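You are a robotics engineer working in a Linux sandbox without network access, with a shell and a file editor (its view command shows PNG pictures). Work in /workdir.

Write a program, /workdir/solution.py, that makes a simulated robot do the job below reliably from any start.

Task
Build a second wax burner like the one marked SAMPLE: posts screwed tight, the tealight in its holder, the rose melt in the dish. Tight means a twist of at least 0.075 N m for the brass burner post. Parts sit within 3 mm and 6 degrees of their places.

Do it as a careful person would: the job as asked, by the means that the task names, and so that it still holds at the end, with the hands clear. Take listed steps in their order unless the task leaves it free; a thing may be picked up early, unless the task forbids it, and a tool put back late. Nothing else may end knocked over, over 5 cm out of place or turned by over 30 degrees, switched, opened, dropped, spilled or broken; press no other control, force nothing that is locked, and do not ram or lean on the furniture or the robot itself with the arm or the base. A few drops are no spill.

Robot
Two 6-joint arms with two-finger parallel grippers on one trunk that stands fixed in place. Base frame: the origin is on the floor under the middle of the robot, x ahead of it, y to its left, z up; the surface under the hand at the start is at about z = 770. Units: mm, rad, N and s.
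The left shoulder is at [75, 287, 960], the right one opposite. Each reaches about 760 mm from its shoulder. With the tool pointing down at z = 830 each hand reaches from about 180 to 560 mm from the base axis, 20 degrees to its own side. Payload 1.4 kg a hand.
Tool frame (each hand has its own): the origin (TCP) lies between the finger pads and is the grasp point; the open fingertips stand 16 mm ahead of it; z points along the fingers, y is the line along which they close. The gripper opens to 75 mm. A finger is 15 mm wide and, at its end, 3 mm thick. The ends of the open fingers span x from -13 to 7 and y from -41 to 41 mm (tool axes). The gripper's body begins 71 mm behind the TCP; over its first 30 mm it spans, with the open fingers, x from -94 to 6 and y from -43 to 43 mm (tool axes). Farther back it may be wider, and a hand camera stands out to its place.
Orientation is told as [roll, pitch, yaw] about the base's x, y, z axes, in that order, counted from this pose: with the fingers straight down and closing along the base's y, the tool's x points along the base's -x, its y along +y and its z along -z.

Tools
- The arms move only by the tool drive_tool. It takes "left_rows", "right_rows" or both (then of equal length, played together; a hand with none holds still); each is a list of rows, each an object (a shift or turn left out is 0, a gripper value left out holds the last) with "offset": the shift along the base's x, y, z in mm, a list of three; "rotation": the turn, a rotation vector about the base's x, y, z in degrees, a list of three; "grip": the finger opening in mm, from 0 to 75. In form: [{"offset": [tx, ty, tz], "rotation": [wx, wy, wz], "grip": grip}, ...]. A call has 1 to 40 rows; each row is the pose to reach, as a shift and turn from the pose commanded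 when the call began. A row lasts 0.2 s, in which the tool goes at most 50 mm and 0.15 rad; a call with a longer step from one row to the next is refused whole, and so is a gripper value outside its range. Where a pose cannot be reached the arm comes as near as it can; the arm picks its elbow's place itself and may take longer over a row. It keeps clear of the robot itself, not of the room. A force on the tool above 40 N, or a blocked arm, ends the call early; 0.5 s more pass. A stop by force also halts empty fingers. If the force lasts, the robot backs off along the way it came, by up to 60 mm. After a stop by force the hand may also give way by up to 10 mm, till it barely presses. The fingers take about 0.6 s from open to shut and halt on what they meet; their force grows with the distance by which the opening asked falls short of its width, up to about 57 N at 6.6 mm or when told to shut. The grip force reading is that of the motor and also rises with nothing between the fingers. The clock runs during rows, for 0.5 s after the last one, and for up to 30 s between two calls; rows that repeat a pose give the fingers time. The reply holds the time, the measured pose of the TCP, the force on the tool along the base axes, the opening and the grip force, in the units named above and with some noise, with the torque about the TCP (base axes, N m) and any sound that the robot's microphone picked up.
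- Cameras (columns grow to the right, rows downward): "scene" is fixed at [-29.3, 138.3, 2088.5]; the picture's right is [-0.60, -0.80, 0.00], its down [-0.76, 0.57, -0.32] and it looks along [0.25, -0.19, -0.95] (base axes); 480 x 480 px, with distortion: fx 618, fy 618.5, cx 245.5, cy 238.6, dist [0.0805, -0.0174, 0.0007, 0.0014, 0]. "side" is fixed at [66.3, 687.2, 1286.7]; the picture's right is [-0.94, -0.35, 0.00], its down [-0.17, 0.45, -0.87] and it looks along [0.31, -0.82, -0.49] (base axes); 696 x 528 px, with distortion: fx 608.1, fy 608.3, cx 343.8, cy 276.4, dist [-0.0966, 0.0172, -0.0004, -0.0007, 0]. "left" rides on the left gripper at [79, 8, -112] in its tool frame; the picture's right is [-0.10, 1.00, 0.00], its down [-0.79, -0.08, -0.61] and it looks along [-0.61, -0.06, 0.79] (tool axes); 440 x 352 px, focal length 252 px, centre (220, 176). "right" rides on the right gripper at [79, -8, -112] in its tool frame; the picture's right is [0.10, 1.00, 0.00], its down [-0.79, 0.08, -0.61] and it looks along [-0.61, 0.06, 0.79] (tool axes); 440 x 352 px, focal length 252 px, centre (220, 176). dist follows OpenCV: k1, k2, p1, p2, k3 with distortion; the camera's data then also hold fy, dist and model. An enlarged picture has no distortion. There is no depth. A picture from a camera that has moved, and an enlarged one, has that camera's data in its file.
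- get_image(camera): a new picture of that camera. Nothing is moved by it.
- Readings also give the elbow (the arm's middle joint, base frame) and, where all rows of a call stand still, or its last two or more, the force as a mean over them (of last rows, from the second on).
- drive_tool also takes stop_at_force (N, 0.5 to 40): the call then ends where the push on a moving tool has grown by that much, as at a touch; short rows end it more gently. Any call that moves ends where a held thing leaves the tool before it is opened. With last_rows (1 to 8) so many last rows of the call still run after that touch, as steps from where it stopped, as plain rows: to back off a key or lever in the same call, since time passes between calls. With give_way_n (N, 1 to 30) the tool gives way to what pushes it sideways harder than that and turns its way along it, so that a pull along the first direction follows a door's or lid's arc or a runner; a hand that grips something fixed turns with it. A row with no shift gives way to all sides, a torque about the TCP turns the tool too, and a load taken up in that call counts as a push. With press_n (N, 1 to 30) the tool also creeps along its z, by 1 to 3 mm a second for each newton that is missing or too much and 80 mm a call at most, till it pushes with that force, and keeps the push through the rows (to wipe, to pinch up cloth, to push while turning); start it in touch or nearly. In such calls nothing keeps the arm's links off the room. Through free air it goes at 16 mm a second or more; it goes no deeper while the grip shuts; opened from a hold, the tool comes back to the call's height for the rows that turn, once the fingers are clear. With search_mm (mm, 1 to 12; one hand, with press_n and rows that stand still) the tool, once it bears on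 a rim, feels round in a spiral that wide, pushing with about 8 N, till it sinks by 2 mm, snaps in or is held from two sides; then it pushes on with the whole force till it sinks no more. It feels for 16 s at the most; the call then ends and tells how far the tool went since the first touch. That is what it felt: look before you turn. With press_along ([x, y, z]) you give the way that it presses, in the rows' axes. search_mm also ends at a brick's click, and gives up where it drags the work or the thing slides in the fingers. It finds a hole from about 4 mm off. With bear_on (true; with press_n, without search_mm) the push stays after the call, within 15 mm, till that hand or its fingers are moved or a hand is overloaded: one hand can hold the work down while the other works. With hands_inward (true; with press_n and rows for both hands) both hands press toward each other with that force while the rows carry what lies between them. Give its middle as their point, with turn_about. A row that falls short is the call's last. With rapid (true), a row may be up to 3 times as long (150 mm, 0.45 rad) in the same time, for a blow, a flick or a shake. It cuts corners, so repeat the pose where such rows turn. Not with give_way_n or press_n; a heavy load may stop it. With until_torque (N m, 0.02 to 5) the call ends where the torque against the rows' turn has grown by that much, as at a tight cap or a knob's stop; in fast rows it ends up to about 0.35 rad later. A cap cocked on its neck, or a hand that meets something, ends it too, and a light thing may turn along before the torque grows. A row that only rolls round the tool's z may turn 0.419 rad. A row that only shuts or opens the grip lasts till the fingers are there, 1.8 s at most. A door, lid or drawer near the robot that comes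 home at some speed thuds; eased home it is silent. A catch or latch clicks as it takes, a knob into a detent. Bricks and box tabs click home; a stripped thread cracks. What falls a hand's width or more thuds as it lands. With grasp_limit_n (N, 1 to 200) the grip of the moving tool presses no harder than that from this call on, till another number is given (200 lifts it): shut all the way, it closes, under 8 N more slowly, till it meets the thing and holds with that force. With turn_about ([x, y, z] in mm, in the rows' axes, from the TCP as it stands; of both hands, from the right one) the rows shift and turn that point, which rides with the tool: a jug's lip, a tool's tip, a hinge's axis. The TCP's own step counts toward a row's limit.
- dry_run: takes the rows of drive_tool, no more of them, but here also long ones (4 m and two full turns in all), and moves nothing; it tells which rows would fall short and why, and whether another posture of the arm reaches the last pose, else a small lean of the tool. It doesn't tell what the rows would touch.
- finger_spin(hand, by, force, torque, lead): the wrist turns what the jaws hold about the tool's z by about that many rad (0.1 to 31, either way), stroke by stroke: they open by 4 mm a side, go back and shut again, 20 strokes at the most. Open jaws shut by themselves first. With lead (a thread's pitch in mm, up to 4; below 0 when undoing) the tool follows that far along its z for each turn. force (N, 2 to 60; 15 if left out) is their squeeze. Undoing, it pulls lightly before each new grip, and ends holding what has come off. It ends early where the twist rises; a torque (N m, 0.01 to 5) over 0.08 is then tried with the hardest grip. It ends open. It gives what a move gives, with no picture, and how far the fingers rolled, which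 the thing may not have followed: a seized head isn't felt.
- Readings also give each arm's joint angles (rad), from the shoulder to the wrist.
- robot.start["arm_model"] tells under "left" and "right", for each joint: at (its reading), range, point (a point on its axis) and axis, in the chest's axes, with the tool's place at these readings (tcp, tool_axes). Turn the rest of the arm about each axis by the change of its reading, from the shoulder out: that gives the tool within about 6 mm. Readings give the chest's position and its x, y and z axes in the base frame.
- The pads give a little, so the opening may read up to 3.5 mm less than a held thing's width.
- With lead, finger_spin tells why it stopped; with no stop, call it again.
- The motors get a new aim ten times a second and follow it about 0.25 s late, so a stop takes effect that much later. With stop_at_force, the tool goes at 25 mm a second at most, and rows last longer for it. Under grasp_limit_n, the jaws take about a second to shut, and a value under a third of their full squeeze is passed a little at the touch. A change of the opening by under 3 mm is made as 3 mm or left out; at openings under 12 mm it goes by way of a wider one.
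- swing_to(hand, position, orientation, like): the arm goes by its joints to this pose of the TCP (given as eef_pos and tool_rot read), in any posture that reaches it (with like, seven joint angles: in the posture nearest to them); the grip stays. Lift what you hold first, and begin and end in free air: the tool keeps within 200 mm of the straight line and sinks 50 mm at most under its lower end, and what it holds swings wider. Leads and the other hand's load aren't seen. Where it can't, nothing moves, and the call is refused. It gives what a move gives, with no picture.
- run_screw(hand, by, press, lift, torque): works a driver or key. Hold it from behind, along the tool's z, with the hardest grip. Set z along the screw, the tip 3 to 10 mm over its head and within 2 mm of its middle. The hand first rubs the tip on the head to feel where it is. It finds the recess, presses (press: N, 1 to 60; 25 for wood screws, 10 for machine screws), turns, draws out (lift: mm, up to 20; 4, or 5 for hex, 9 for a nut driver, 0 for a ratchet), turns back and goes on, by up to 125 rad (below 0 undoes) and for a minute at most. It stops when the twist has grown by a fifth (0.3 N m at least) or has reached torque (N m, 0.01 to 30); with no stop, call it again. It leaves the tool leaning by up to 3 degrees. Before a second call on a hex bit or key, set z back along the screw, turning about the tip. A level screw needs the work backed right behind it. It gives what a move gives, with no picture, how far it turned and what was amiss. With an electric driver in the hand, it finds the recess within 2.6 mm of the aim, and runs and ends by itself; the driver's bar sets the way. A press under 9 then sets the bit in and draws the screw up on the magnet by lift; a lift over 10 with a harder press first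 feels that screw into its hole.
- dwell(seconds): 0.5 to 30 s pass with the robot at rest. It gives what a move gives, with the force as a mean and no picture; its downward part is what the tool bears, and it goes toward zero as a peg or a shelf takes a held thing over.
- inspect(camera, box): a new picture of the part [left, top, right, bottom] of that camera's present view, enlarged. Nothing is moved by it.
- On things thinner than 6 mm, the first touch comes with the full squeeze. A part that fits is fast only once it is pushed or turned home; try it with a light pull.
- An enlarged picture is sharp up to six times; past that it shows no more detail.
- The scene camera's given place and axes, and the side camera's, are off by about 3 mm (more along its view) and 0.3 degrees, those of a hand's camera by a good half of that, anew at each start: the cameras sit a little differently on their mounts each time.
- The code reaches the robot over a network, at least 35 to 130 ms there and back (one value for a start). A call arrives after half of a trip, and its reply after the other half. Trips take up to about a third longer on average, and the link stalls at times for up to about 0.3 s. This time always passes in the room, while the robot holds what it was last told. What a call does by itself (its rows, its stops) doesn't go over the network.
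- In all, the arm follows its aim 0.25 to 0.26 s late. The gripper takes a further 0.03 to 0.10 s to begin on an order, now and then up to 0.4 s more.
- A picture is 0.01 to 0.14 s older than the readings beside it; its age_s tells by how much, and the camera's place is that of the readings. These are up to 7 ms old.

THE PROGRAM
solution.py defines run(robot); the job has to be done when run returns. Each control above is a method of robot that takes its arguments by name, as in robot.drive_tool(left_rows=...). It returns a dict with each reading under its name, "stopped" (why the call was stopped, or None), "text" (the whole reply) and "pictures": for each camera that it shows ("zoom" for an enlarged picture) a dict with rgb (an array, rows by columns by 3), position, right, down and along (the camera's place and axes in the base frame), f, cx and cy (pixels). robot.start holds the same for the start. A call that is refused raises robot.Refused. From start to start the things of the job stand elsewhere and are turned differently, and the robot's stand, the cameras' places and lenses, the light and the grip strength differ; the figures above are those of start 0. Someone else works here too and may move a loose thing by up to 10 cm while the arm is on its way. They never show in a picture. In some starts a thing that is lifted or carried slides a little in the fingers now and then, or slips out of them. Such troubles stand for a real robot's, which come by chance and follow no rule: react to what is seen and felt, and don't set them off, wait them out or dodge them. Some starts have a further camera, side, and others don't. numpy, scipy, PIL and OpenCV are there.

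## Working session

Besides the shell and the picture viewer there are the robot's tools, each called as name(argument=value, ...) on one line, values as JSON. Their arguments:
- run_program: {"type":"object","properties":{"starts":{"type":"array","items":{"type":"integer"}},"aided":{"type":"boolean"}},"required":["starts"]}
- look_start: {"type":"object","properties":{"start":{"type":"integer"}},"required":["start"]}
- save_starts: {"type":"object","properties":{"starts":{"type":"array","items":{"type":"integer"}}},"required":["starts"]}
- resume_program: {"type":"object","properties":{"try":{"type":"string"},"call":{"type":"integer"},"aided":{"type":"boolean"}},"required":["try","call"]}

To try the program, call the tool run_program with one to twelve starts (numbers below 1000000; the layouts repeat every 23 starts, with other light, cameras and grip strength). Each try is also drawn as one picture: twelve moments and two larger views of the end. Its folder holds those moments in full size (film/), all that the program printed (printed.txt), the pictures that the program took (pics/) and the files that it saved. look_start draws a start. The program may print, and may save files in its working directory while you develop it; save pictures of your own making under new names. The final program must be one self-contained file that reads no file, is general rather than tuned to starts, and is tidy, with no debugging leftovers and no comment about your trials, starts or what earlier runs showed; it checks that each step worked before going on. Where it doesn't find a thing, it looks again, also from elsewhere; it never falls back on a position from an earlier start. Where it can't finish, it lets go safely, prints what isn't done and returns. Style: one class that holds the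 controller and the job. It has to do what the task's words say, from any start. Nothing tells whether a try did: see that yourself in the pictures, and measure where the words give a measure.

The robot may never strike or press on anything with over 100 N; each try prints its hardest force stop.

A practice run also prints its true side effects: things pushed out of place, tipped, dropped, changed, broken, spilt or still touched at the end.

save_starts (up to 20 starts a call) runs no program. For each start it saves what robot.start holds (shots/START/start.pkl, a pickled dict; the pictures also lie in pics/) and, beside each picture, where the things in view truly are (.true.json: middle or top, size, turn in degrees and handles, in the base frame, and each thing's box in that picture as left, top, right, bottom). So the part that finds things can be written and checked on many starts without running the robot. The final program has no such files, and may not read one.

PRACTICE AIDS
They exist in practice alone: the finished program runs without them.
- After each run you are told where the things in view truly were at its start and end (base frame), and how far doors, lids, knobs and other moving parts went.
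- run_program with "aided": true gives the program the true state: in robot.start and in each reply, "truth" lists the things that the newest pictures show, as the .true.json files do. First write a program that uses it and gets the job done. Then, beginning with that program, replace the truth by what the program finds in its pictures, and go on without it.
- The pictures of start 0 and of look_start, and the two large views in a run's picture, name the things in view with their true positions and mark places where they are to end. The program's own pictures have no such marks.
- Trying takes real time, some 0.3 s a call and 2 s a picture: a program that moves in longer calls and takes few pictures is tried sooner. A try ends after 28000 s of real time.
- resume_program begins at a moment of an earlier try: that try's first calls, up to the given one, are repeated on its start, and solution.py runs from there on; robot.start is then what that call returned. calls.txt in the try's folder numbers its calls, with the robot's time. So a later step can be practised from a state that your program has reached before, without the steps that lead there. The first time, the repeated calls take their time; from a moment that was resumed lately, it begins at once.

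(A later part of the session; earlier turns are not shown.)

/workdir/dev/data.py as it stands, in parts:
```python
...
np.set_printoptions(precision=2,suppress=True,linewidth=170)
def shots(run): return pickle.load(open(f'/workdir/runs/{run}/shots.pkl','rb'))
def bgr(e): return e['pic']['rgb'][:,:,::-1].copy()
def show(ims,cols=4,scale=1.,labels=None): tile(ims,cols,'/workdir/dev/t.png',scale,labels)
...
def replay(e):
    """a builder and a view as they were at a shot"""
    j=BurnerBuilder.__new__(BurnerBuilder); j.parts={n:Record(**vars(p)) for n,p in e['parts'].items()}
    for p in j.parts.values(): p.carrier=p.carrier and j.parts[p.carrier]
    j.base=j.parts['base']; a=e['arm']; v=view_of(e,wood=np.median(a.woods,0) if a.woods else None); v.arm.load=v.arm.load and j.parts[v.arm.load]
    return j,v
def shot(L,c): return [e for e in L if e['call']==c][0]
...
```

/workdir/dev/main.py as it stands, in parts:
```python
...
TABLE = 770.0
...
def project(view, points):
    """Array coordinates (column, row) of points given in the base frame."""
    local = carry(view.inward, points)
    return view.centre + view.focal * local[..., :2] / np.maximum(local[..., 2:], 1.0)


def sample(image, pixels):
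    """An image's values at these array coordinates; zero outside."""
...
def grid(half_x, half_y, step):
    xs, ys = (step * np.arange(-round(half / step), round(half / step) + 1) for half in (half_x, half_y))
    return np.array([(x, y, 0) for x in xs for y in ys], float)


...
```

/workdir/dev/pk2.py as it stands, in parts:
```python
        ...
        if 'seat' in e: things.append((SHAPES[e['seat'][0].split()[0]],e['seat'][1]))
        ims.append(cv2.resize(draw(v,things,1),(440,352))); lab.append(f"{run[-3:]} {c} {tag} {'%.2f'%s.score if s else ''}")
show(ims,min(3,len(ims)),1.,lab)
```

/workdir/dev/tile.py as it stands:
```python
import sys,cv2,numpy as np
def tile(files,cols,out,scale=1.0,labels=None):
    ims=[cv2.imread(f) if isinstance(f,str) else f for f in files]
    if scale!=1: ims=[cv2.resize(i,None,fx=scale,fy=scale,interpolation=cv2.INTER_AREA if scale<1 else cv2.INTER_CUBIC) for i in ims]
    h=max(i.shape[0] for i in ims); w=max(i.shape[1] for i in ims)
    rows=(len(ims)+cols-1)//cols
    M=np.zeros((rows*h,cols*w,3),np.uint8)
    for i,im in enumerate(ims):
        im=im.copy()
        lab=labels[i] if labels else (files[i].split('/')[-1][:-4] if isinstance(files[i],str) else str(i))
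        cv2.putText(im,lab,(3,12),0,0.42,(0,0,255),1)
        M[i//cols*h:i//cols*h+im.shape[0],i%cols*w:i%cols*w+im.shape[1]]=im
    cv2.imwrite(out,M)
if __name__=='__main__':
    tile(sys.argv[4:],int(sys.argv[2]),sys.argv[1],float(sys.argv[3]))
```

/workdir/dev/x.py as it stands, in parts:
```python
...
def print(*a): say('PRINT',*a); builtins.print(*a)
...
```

View /workdir/dev/t.png

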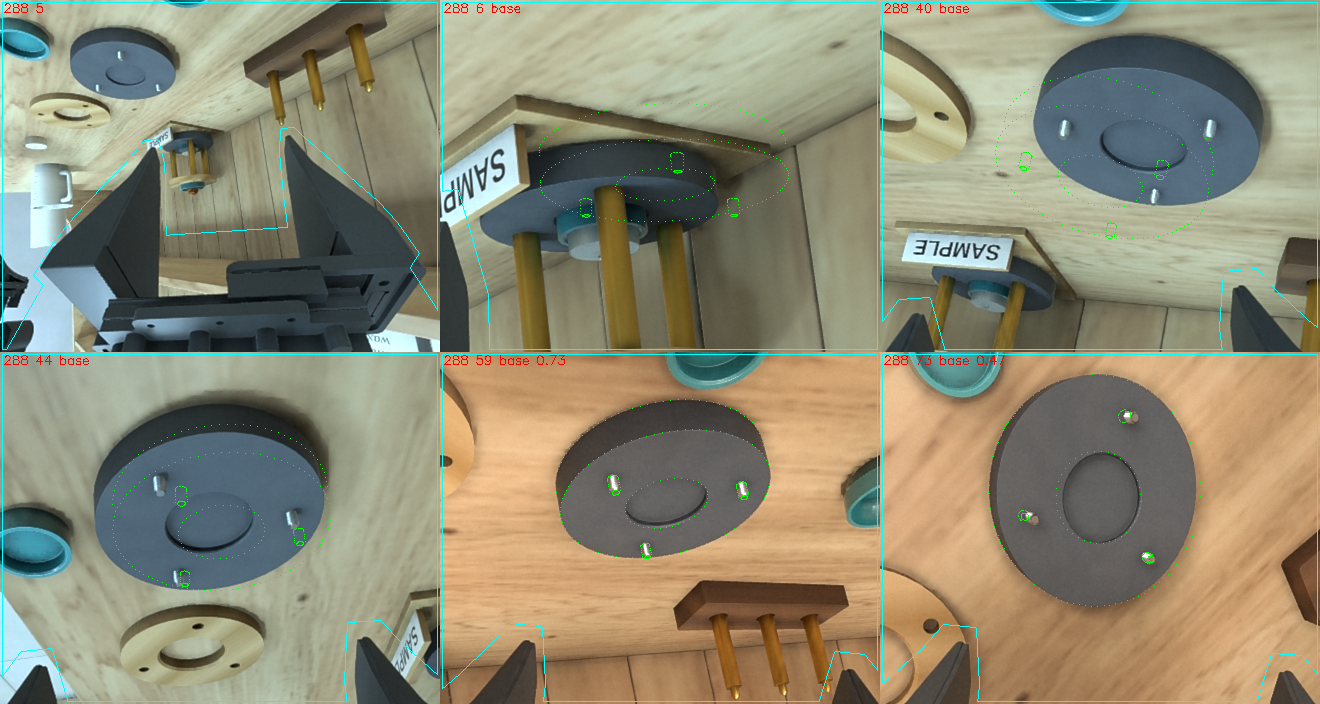

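```bash
cd /workdir/dev; cat > t8.py <<'E'
from data import *
def new(view):
    pixels=project(view,grid(130,350,10)+[555,-50,TABLE]); logs=sample(view.logs,pixels)[sample(view.free,pixels)>.99]
    if len(logs)<200: return None
    m=np.median(logs,0); k=np.linalg.norm((logs-m)/[.4,.07,.09],axis=1)<1
    return np.median(logs[k],0)
for p in sorted(glob.glob('/workdir/runs/03[68]_*')):
    run=os.path.basename(p)
    if not os.path.exists(p+'/shots.pkl'): continue
    L=shots(run); print(run[-3:],end=' ')
    for n in('left','right'):
        E=[e for e in L if e['cam']==n]; old=np.median(E[-1]['arm'].woods,0)
        W=[new(replay(e)[1]) for e in E[:30] if abs(e['pic']['f']-252)<8]; W=np.array([w for w in W if w is not None])
        print(n[0],old,'first',W[0]-old,'all',np.median(W,0)-old,len(W),end=' | ')
    print()
E
python3 t8.py
```

```text
238 l [-0.49  0.22  0.3 ] first [ 0.09 -0.   -0.  ] all [ 0.06 -0.   -0.  ] 4 | r [-0.59  0.22  0.3 ] first [-0.03  0.01  0.01] all [-0.03  0.01  0.01] 1 | 
244 l [-0.68  0.23  0.32] first [-0.05  0.02 -0.  ] all [-0.03  0.   -0.  ] 7 | r [-0.59  0.2   0.3 ] first [ 0.2  -0.02 -0.  ] all [ 0.2  -0.02 -0.  ] 1 | 
256 l [-0.65  0.21  0.29] first [-0.26 -0.    0.01] all [-0.05  0.    0.01] 6 | r [-0.61  0.16  0.28] first [0.07 0.01 0.  ] all [ 0.07 -0.01 -0.  ] 3 | 
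259 l [-0.46  0.17  0.28] first [0.01 0.01 0.01] all [0.07 0.   0.  ] 6 | r [-0.54  0.17  0.27] first [0.03 0.01 0.  ] all [-0.01  0.    0.01] 2 | 
260 l [-0.64  0.2   0.3 ] first [0.01 0.   0.  ] all [0.09 0.   0.  ] 6 | r [-0.5   0.21  0.32] first [ 0.07  0.01 -0.01] all [0.02 0.01 0.01] 4 | 
266 l [-0.52  0.2   0.29] first [-0.01  0.    0.01] all [-0.01 -0.    0.  ] 6 | r [-0.4   0.2   0.28] first [-0.04 -0.01 -0.01] all [-0.04 -0.01 -0.01] 1 | 
269 l [-0.44  0.2   0.28] first [ 0.01 -0.01  0.01] all [-0.02  0.    0.02] 6 | r [-0.55  0.18  0.27] first [-0.08  0.01  0.02] all [-0.02  0.01  0.01] 2 | 
271 l [-0.46  0.18  0.26] first [0.   0.   0.01] all [ 0.09 -0.    0.  ] 5 | r [-0.21  0.17  0.27] first [0.01 0.   0.  ] all [0.01 0.   0.  ] 1 | 
272 l [-0.6   0.25  0.34] first [0.15 0.01 0.  ] all [ 0.16 -0.   -0.  ] 6 | r [-0.59  0.26  0.32] first [0.05 0.02 0.01] all [0.05 0.02 0.01] 1 | 
274 l [-0.57  0.18  0.29] first [-0.11 -0.01  0.  ] all [-0.07 -0.    0.01] 5 | r [-0.48  0.24  0.33] first [ 0.04 -0.01 -0.  ] all [-0.01 -0.    0.  ] 3 | 
276 l [-0.47  0.24  0.3 ] first [-0.06  0.    0.01] all [0.05 0.   0.01] 5 | r [-0.55  0.14  0.25] first [-0.09  0.01  0.01] all [-0.09  0.01  0.01] 1 | 
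277 l [-0.57  0.24  0.29] first [ 0.11 -0.    0.  ] all [ 0.11 -0.01 -0.01] 6 | r [-0.44  0.21  0.29] first [ 0.04 -0.01 -0.  ] all [ 0.04 -0.01 -0.  ] 1 | 
278 l [-0.49  0.2   0.29] first [-0.    0.    0.01] all [ 0.01  0.   -0.  ] 4 | r [-0.59  0.2   0.28] first [0.1  0.   0.01] all [0.1  0.   0.01] 1 | 
280 l [-0.39  0.14  0.25] first [-0.    0.    0.01] all [ 0.08 -0.    0.  ] 5 | r [-0.58  0.16  0.24] first [ 0.07 -0.   -0.  ] all [ 0.07 -0.   -0.  ] 1 | 
281 l [-0.53  0.2   0.29] first [ 0.03 -0.01 -0.  ] all [ 0.07 -0.01 -0.  ] 4 | r [-0.6   0.18  0.3 ] first [ 0.06 -0.   -0.  ] all [ 0.06 -0.   -0.  ] 1 | 
285 l [-0.53  0.18  0.29] first [-0.21  0.01  0.02] all [-0.01  0.01  0.01] 4 | r [-0.58  0.19  0.3 ] first [ 0.07 -0.    0.  ] all [ 0.07 -0.    0.  ] 1 | 
286 l [-0.46  0.2   0.28] first [ 0.01 -0.01  0.  ] all [ 0.02 -0.   -0.  ] 5 | r [-0.41  0.18  0.26] first [-0.05 -0.    0.01] all [-0.05 -0.    0.01] 1 | 
288 l [-1.08  0.12  0.38] first [ 0.72 -0.14 -0.21] all [ 0.76 -0.14 -0.21] 15 | r [-0.44  0.23  0.32] first [ 0.05  0.   -0.  ] all [0.04 0.   0.01] 6 | 
289 l [-0.36  0.23  0.29] first [-0.04  0.    0.01] all [-0.04 -0.    0.  ] 7 | r [-0.44  0.19  0.28] first [ 0.03 -0.01 -0.02] all [ 0.03 -0.01 -0.02] 1 | 
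291 l [-0.49  0.2   0.25] first [-0.1  -0.01  0.01] all [-0.   -0.01  0.  ] 4 | r [-0.47  0.19  0.24] first [-0.01 -0.01 -0.01] all [-0.01 -0.01 -0.01] 1 | 
296 l [-0.57  0.18  0.25] first [-0.1  -0.01  0.  ] all [-0.05  0.01  0.01] 4 | r [-0.53  0.22  0.29] first [0.07 0.01 0.  ] all [0.07 0.   0.  ] 2 | 
298 l [-0.47  0.19  0.28] first [0.01 0.   0.01] all [ 0.04 -0.    0.01] 6 | r [-0.5   0.26  0.32] first [0.13 0.   0.  ] all [0.13 0.   0.  ] 1 | 
```

```bash
cd /workdir/dev; ./lg ../runs/038_start276 | sed -n '/^194 /,/^303 /p' | cut -c1-140; for n in 277 278 280 281 285; do ./brief 038_start$n | sed -n '/^DROP/,$p' | head -24; done
```

```text
194 !!! go Trouble(the right arm was stopped: stopped in row 9 (right hand): the held thing left the tool; the commanded pose is now the mea
195 342s search 
199 351s spot_fallen post 1
 fallen 203 (array([ 420.3, -119.7, 778.3]), array([0.95, 0.33, 0. ]), array([10.7, 3.9, 0.5]))
203 354s mount_post 
203 354s set_aside post 1 seat:base 
203 354s pick post 1 seat:[448.82 31.61]
 . 207 r post 1 Mz 0.0 0.91 0.91 0.83 [12.3 5.6 -2.5] -160.9
 ~ 214 z808 [-0.6 -0.1 0.3] [0.8, 1.2, 1.2]
 . 215 r post 1 Mz -0.01 0.93 0.93 1.00 [ 9.8 3.2 -0.3] -160.9
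 ~ 217 z788 [-0.5 -0.4 -0.9] [-2.5, -0.2, 0.2]
 plan right [ 469. -104. 788. 19. 25. -0.] [ 0. 0. 48.] 14 
 clasp 218 post 13.9
 h 222 post 1 [ 52.1 0.5 -12.7] ax [-0.91 -0. 0.42] m0.91 lean 90.2 [ 9.8 2.4 -0.4] open 13.9
222 413s put right seat:[448.82 31.61]
 ~ 226 z818 [ 0.3 -0.4 0.1] [5.9, 5.4, -1.1]
 h 227 post 1 [ 52.1 0.4 -12.6] ax [-0.91 -0. 0.42] m0.91 lean 89.7 [-0.9 11.2 1.7] open 13.9
 ~ 239 z818 [ 1.1 -0.4 2.5] [-0.3, -0.1, -1.9]
 ~ 241 z796 [ 0.2 0.8 -0.1] [0.5, 0.6, 0.4]
 h 242 post 1 [ 52.1 0.2 -12.5] ax [-0.91 -0. 0.42] m0.92 lean 89.7 [ 0.1 11.5 0.6] open 13.9
 ~ 251 z796 [ 0.4 -0.1 -0.8] [-5.3, -4.3, -1.5]
 ~ 254 z795 [0.7 1. 2.4] [-2.4, -1.2, -1.9]
 ~ 257 z790 [ 0.1 -0.3 0.4] [-1.3, -1.1, -0.1]
 lower 257 True [ 0.1 -0.2 2.2] drop 0.0 [-1.3, -1.1, -0.1]
 ~ 261 z792 [-0.3 0.1 0.1] [-1.5, -0.9, 0.3]
262 469s set_aside post 1 seat:base 
262 469s pick post 1 seat:[468.57 -0.64]
 . 266 l post 1 Mz 0.0 0.90 0.90 1.00 [ 2.4 14.3 1.3] 90.0
 ~ 267 z809 [ 0.2 -0.1 -1.1] [-0.8, 0.2, 1.5]
 . 268 l post 1 Mz 0.0 0.88 0.88 1.00 [ 2.5 14.3 1.5] 90.1
 ~ 272 z790 [ 0.1 0.6 -0.3] [-1.5, -0.2, -0.5]
 plan left [451. 100. 790. 90. -28. 0.] [ 0. 0. 48.] 29 
 clasp 273 post 14.1
 h 277 post 1 [53.6 0.1 41.9] ax [-0.88 -0. -0.48] m0.88 lean 88.9 [ 0.9 10.3 2.1] open 14.1
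277 493s put left seat:[468.57 -0.64]
 ~ 280 z867 [ 0.1 1. -0.8] [0.5, 0.4, -0.6]
 h 281 post 1 [54.5 0.3 43.5] ax [-0.88 -0.01 -0.47] m0.77 lean 1.2 [ 1.1 2. 10.6] open 14.1
 ~ 283 z869 [-0.1 -0.7 -0.1] [1.2, -1, -4.2]
291 !!! settle Trouble(the left hand is held up by something)
291 517s mount_post 
291 517s put left seat:[468.57 19.36]
 ~ 293 z869 [ 0.3 1.1 -0. ] [-7.3, 0.5, -1.2]
 h 294 post 1 [54.5 0.4 43.8] ax [-0.88 -0.01 -0.47] m0.83 lean 0.2 [ 2.9 3.4 10.9] open 14.1
 ~ 295 z869 [ 0.5 -0.5 0.3] [1.1, -0.4, -1.7]
303 !!! settle Trouble(the left hand is held up by something)
DROP post row 2 [566. 316. 829.]
 STOP 514 the held thing left the tool [-0.03, 0.02, 0] [0.6, 0.3, -1.1]
514 !!! go Trouble(the left arm was stopped: the held thing left the tool)
515 1047s search 
519 1053s spot_fallen post 3
520 !!! spot_fallen Trouble(no hand can look at the post 3)
520 1053s search 
522 1055s spot_fallen post 3
 fallen 526 (([597.6, 316.5, 874.7]), ([ 0., -0., -1.]), ([ 1.7, -1.5, -13.3]))
526 1059s mount_post 
526 1059s set_aside post 3 seat:base 
526 1059s pick post 3 seat:base
526 !!! reach Trouble(no hand can bring the post 3 to its place)
526 1059s mount_post 
526 1059s set_aside post 3 seat:base 
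526 1059s pick post 3 seat:base
526 !!! reach Trouble(no hand can bring the post 3 to its place)
526 1059s mount_post 
526 1059s set_aside post 3 seat:base 
526 1059s pick post 3 seat:base
526 !!! reach Trouble(no hand can bring the post 3 to its place)
526 1059s mount_post 
526 1059s set_aside post 3 seat:base 
526 1059s pick post 3 seat:base
DROP post row 5 [360. 243. 815.]
 STOP 574 the held thing left the tool [-0.02, 0.01, 0] [1.4, 0.2, 0.2]
574 !!! go Trouble(the left arm was stopped: the held thing left the tool)
575 1126s search 
579 1132s spot_fallen post 3
 fallen 583 (([383.6, 262.5, 854.9]), ([-0.01, -0.01, -1. ]), ([ 0.2, -1.9, -11.1]))
583 1137s mount_post 
583 1137s set_aside post 3 seat:base 
583 1137s pick post 3 seat:base
583 !!! reach Trouble(no hand can bring the post 3 to its place)
583 1137s mount_post 
583 1137s set_aside post 3 seat:base 
583 1137s pick post 3 seat:base
583 !!! reach Trouble(no hand can bring the post 3 to its place)
583 1137s mount_post 
583 1137s set_aside post 3 seat:base 
583 1137s pick post 3 seat:base
583 !!! reach Trouble(no hand can bring the post 3 to its place)
583 1137s mount_post 
583 1137s set_aside post 3 seat:base 
583 1137s pick post 3 seat:base
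583 !!! reach Trouble(no hand can bring the post 3 to its place)
583 1137s mount_post 
583 1137s set_aside post 3 seat:base 
DROP post row 4 [547. 214. 833.]
 STOP 544 the held thing left the tool [0, 0.02, -0.01] [0, -0.2, 0.3]
544 !!! go Trouble(the left arm was stopped: the held thing left the tool)
545 1068s search 
549 1074s spot_fallen post 3
 fallen 554 False
556 1090s spot_fallen post 3
 fallen 560 (([540.6, 248.6, 775. ]), ([ 0.79, -0.61, 0. ]), ([ 2.6, 0.2, -2.8]))
560 1095s mount_post 
560 1095s set_aside post 3 seat:base 
560 1095s pick post 3 seat:base
560 !!! reach Trouble(no hand can bring the post 3 to its place)
560 1095s mount_post 
560 1095s set_aside post 3 seat:base 
560 1095s pick post 3 seat:base
560 !!! reach Trouble(no hand can bring the post 3 to its place)
560 1095s mount_post 
560 1095s set_aside post 3 seat:base 
560 1095s pick post 3 seat:base
560 !!! reach Trouble(no hand can bring the post 3 to its place)
560 1095s mount_post 
560 1095s set_aside post 3 seat:base 
560 1095s pick post 3 seat:base
560 !!! reach Trouble(no hand can bring the post 3 to its place)
DROP post row 5 [356. 110. 858.]
 STOP 484 the held thing left the tool [-0.01, 0.02, 0] [1.3, 1.5, -0.2]
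484 !!! go Trouble(the right arm was stopped: the held thing left the tool)
485 1001s search 
490 1012s spot_fallen post 2
 fallen 490 False
492 1014s spot_fallen post 2
 fallen 492 False
494 1017s spot_fallen post 2
 fallen 494 False
496 1020s spot_fallen post 2
 fallen 496 False
498 1024s spot_fallen post 2
 fallen 498 False
500 1028s spot_fallen post 2
 fallen 500 False
504 1035s spot_fallen post 2
 fallen 504 False
506 1040s spot_fallen post 2
 fallen 506 False
508 1042s spot_fallen post 2
 fallen 508 False
510 1045s spot_fallen post 2
 fallen 510 False
DROP post row 7 [457. -19. 867.]
 STOP 489 the held thing left the tool [0, 0.02, 0.01] [0.7, 0.6, -0.3]
489 !!! go Trouble(the right arm was stopped: the held thing left the tool)
490 998s search 
495 1008s spot_fallen post 2
 fallen 499 False
501 1017s spot_fallen post 2
 fallen 506 False
508 1033s spot_fallen post 2
 fallen 512 False
514 1041s spot_fallen post 2
 fallen 514 False
516 1044s spot_fallen post 2
 fallen 520 False
522 1054s spot_fallen post 2
 fallen 526 False
528 1063s spot_fallen post 2
 fallen 528 False
530 1066s spot_fallen post 2
 fallen 534 False
538 1080s spot_fallen post 2
 fallen 538 False
540 1082s spot_fallen post 2
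 fallen 540 False
```

```bash
cd /workdir/dev; ./lg ../runs/038_start285 | sed -n '/^DROP/,$p' | grep -v "fallen" | cut -c1-150 | head -40; cat > pk3.py <<'E'
from data import *
ims=[]; lab=[]
for a in sys.argv[1:]:
    run,cs=a.split(':'); L=shots(run)
    for c in map(int,cs.split(',')):
        e=shot(L,c); j,v=replay(e); ims.append(cv2.resize(v.rgb[:,:,::-1],(440,352))); lab.append(f"{run[-3:]} {c}")
show(ims,min(4,len(ims)),.8,lab)
E
python3 pk3.py 038_start276:200,203 038_start277:523,526 038_start278:580,583 038_start280:557,560 038_start285:495,496,498,499,501,502,505,506
```

```text
DROP post row 7 [457. -19. 867.]
 STOP 489 the held thing left the tool [0, 0.02, 0.01] [0.7, 0.6, -0.3]
489 !!! go Trouble(the right arm was stopped: the held thing left the tool)
490 998s search 
547 1095s mount_post 
547 1095s set_aside post 2 seat:base 
547 1095s pick post 2 seat:[371.97 66.64]
 . 551 r post 2 Mz 0.05 None None None
 ~ 553 z840 [-0.3 -0.8 -0.1] [-2.8, -0.7, 0.3]
 . 554 r post 2 Mz -0.07 None None None
 ~ 558 z822 [-0.4 -0.1 -1.2] [1.8, 1.2, -1.5]
 plan right [474. -0. 821. -40. -5. 38.] [ 0. 0. 48.] 23 
 clasp 559 post 14.3
 h 563 post 2 [67.6 0.6 48.6] ax [-0.88 -0. -0.47] m0.82 lean 72.3 [ 5. -10. 4.6] open 14.0
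563 1129s put right seat:[371.97 66.64]
 ~ 567 z883 [-0.3 -0.9 -1. ] [-3.2, -4.5, -0.6]
 h 568 post 2 [67.8 0.4 48.3] ax [-0.89 -0.01 -0.45] m0.81 lean 1.4 [-0.7 -0.7 10.9] open 14.0
 ~ 569 z882 [0. 0.4 0.1] [0.4, -0.7, -1.4]
577 !!! settle Trouble(the right hand is held up by something)
577 1151s mount_post 
577 1151s put right seat:[371.97 86.64]
 ~ 579 z882 [ 0.6 0.2 -0.9] [4.9, 2, -1.4]
 h 580 post 2 [68. 0.2 48.4] ax [-0.89 -0. -0.46] m0.86 lean 0.2 [ 0.7 -2.3 10.9] open 14.0
 ~ 583 z883 [ 0. -0.2 0.1] [-5.5, -2.8, -1.6]
592 !!! settle Trouble(the right hand is held up by something)
592 1173s mount_post 
592 1173s put right seat:[371.97 86.64]
 ~ 596 z883 [0.3 0.7 0.5] [0.1, -0.9, -0.5]
 h 597 post 2 [68. 0.3 48.3] ax [-0.9 -0. -0.44] m0.83 lean 0.6 [-0.5 -0. 11.6] open 14.0
 ~ 599 z882 [-0.4 0.6 -0.6] [0.5, 2.8, -1.3]
606 !!! settle Trouble(the right hand is held up by something)
606 1196s mount_post 
606 1196s put right seat:[371.97 86.64]
 ~ 610 z882 [0.6 0.1 0.8] [0.1, 0.6, -0.4]
 h 611 post 2 [67.8 -0. 48. ] ax [-0.91 -0. -0.42] m0.78 lean 1.4 [ 1.6 -0.2 12. ] open 14.0
 ~ 613 z882 [-0.1 -0.3 0. ] [-0.8, -2.6, -0.2]
620 !!! settle Trouble(the right hand is held up by something)
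620 1215s mount_post 
620 1215s put right seat:[371.97 86.64]
 ~ 625 z882 [-0.4 -0.4 0.5] [-1.1, -1.3, 0.9]Traceback (most recent call last):
  File "/workdir/dev/pk3.py", line 6, in <module>
    e=shot(L,c); j,v=replay(e); ims.append(cv2.resize(v.rgb[:,:,::-1],(440,352))); lab.append(f"{run[-3:]} {c}")
  File "/workdir/dev/data.py", line 42, in shot
    def shot(L,c): return [e for e in L if e['call']==c][0]
                          ~~~~~~~~~~~~~~~~~~~~~~~~~~~~~~^^^
IndexError: list index out of range
```

View /workdir/dev/t.png

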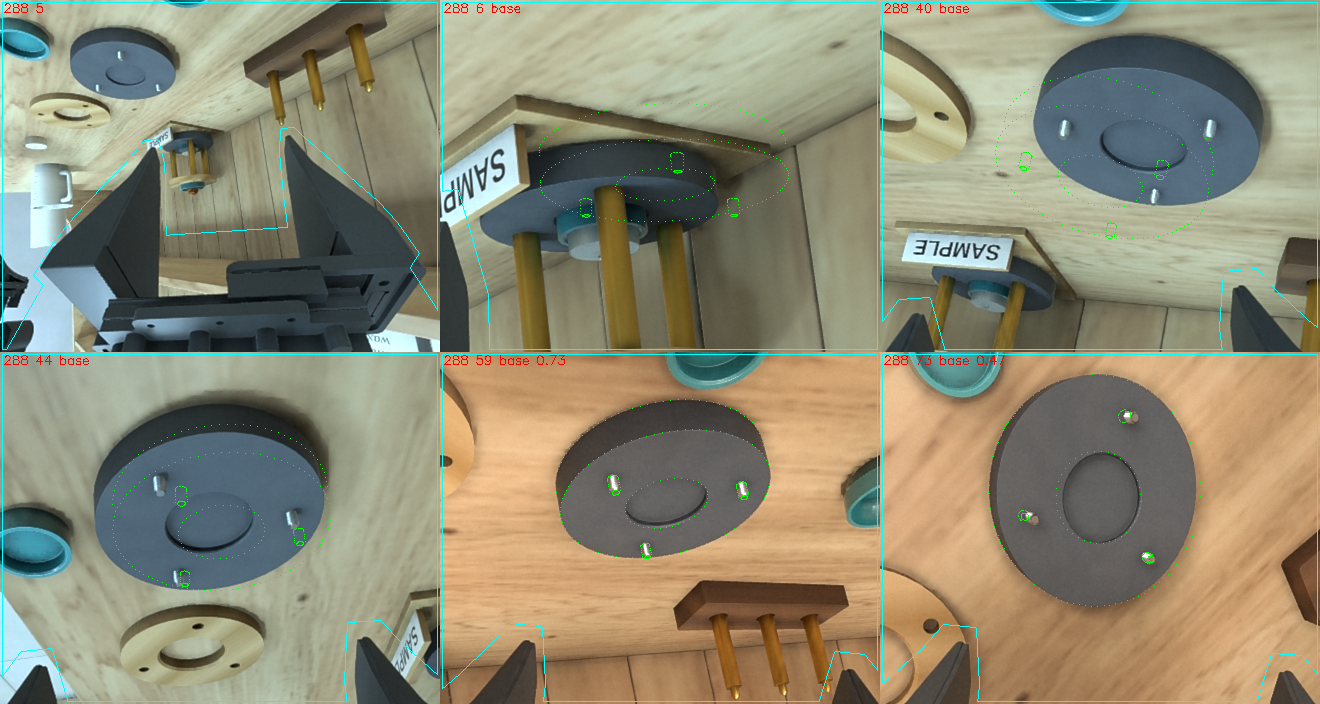

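```bash
cd /workdir/dev; cat > pk3.py <<'E'
from data import *
ims=[]; lab=[]
for a in sys.argv[1:]:
    run,cs=a.split(':'); L=shots(run)
    for c in cs.split(','):
        lo,hi=map(int,(c+'-'+c).split('-')[:2])
        for e in L:
            if lo<=e['call']<=hi: ims.append(cv2.resize(e['pic']['rgb'][:,:,::-1],(440,352))); lab.append(f"{run[-3:]} {e['call']}")
show(ims,min(4,len(ims)),.8,lab)
E
python3 pk3.py 038_start276:200,203,281 038_start277:523,526 038_start280:557,560 038_start285:495-499,547,568
```

```text
(no output)
```

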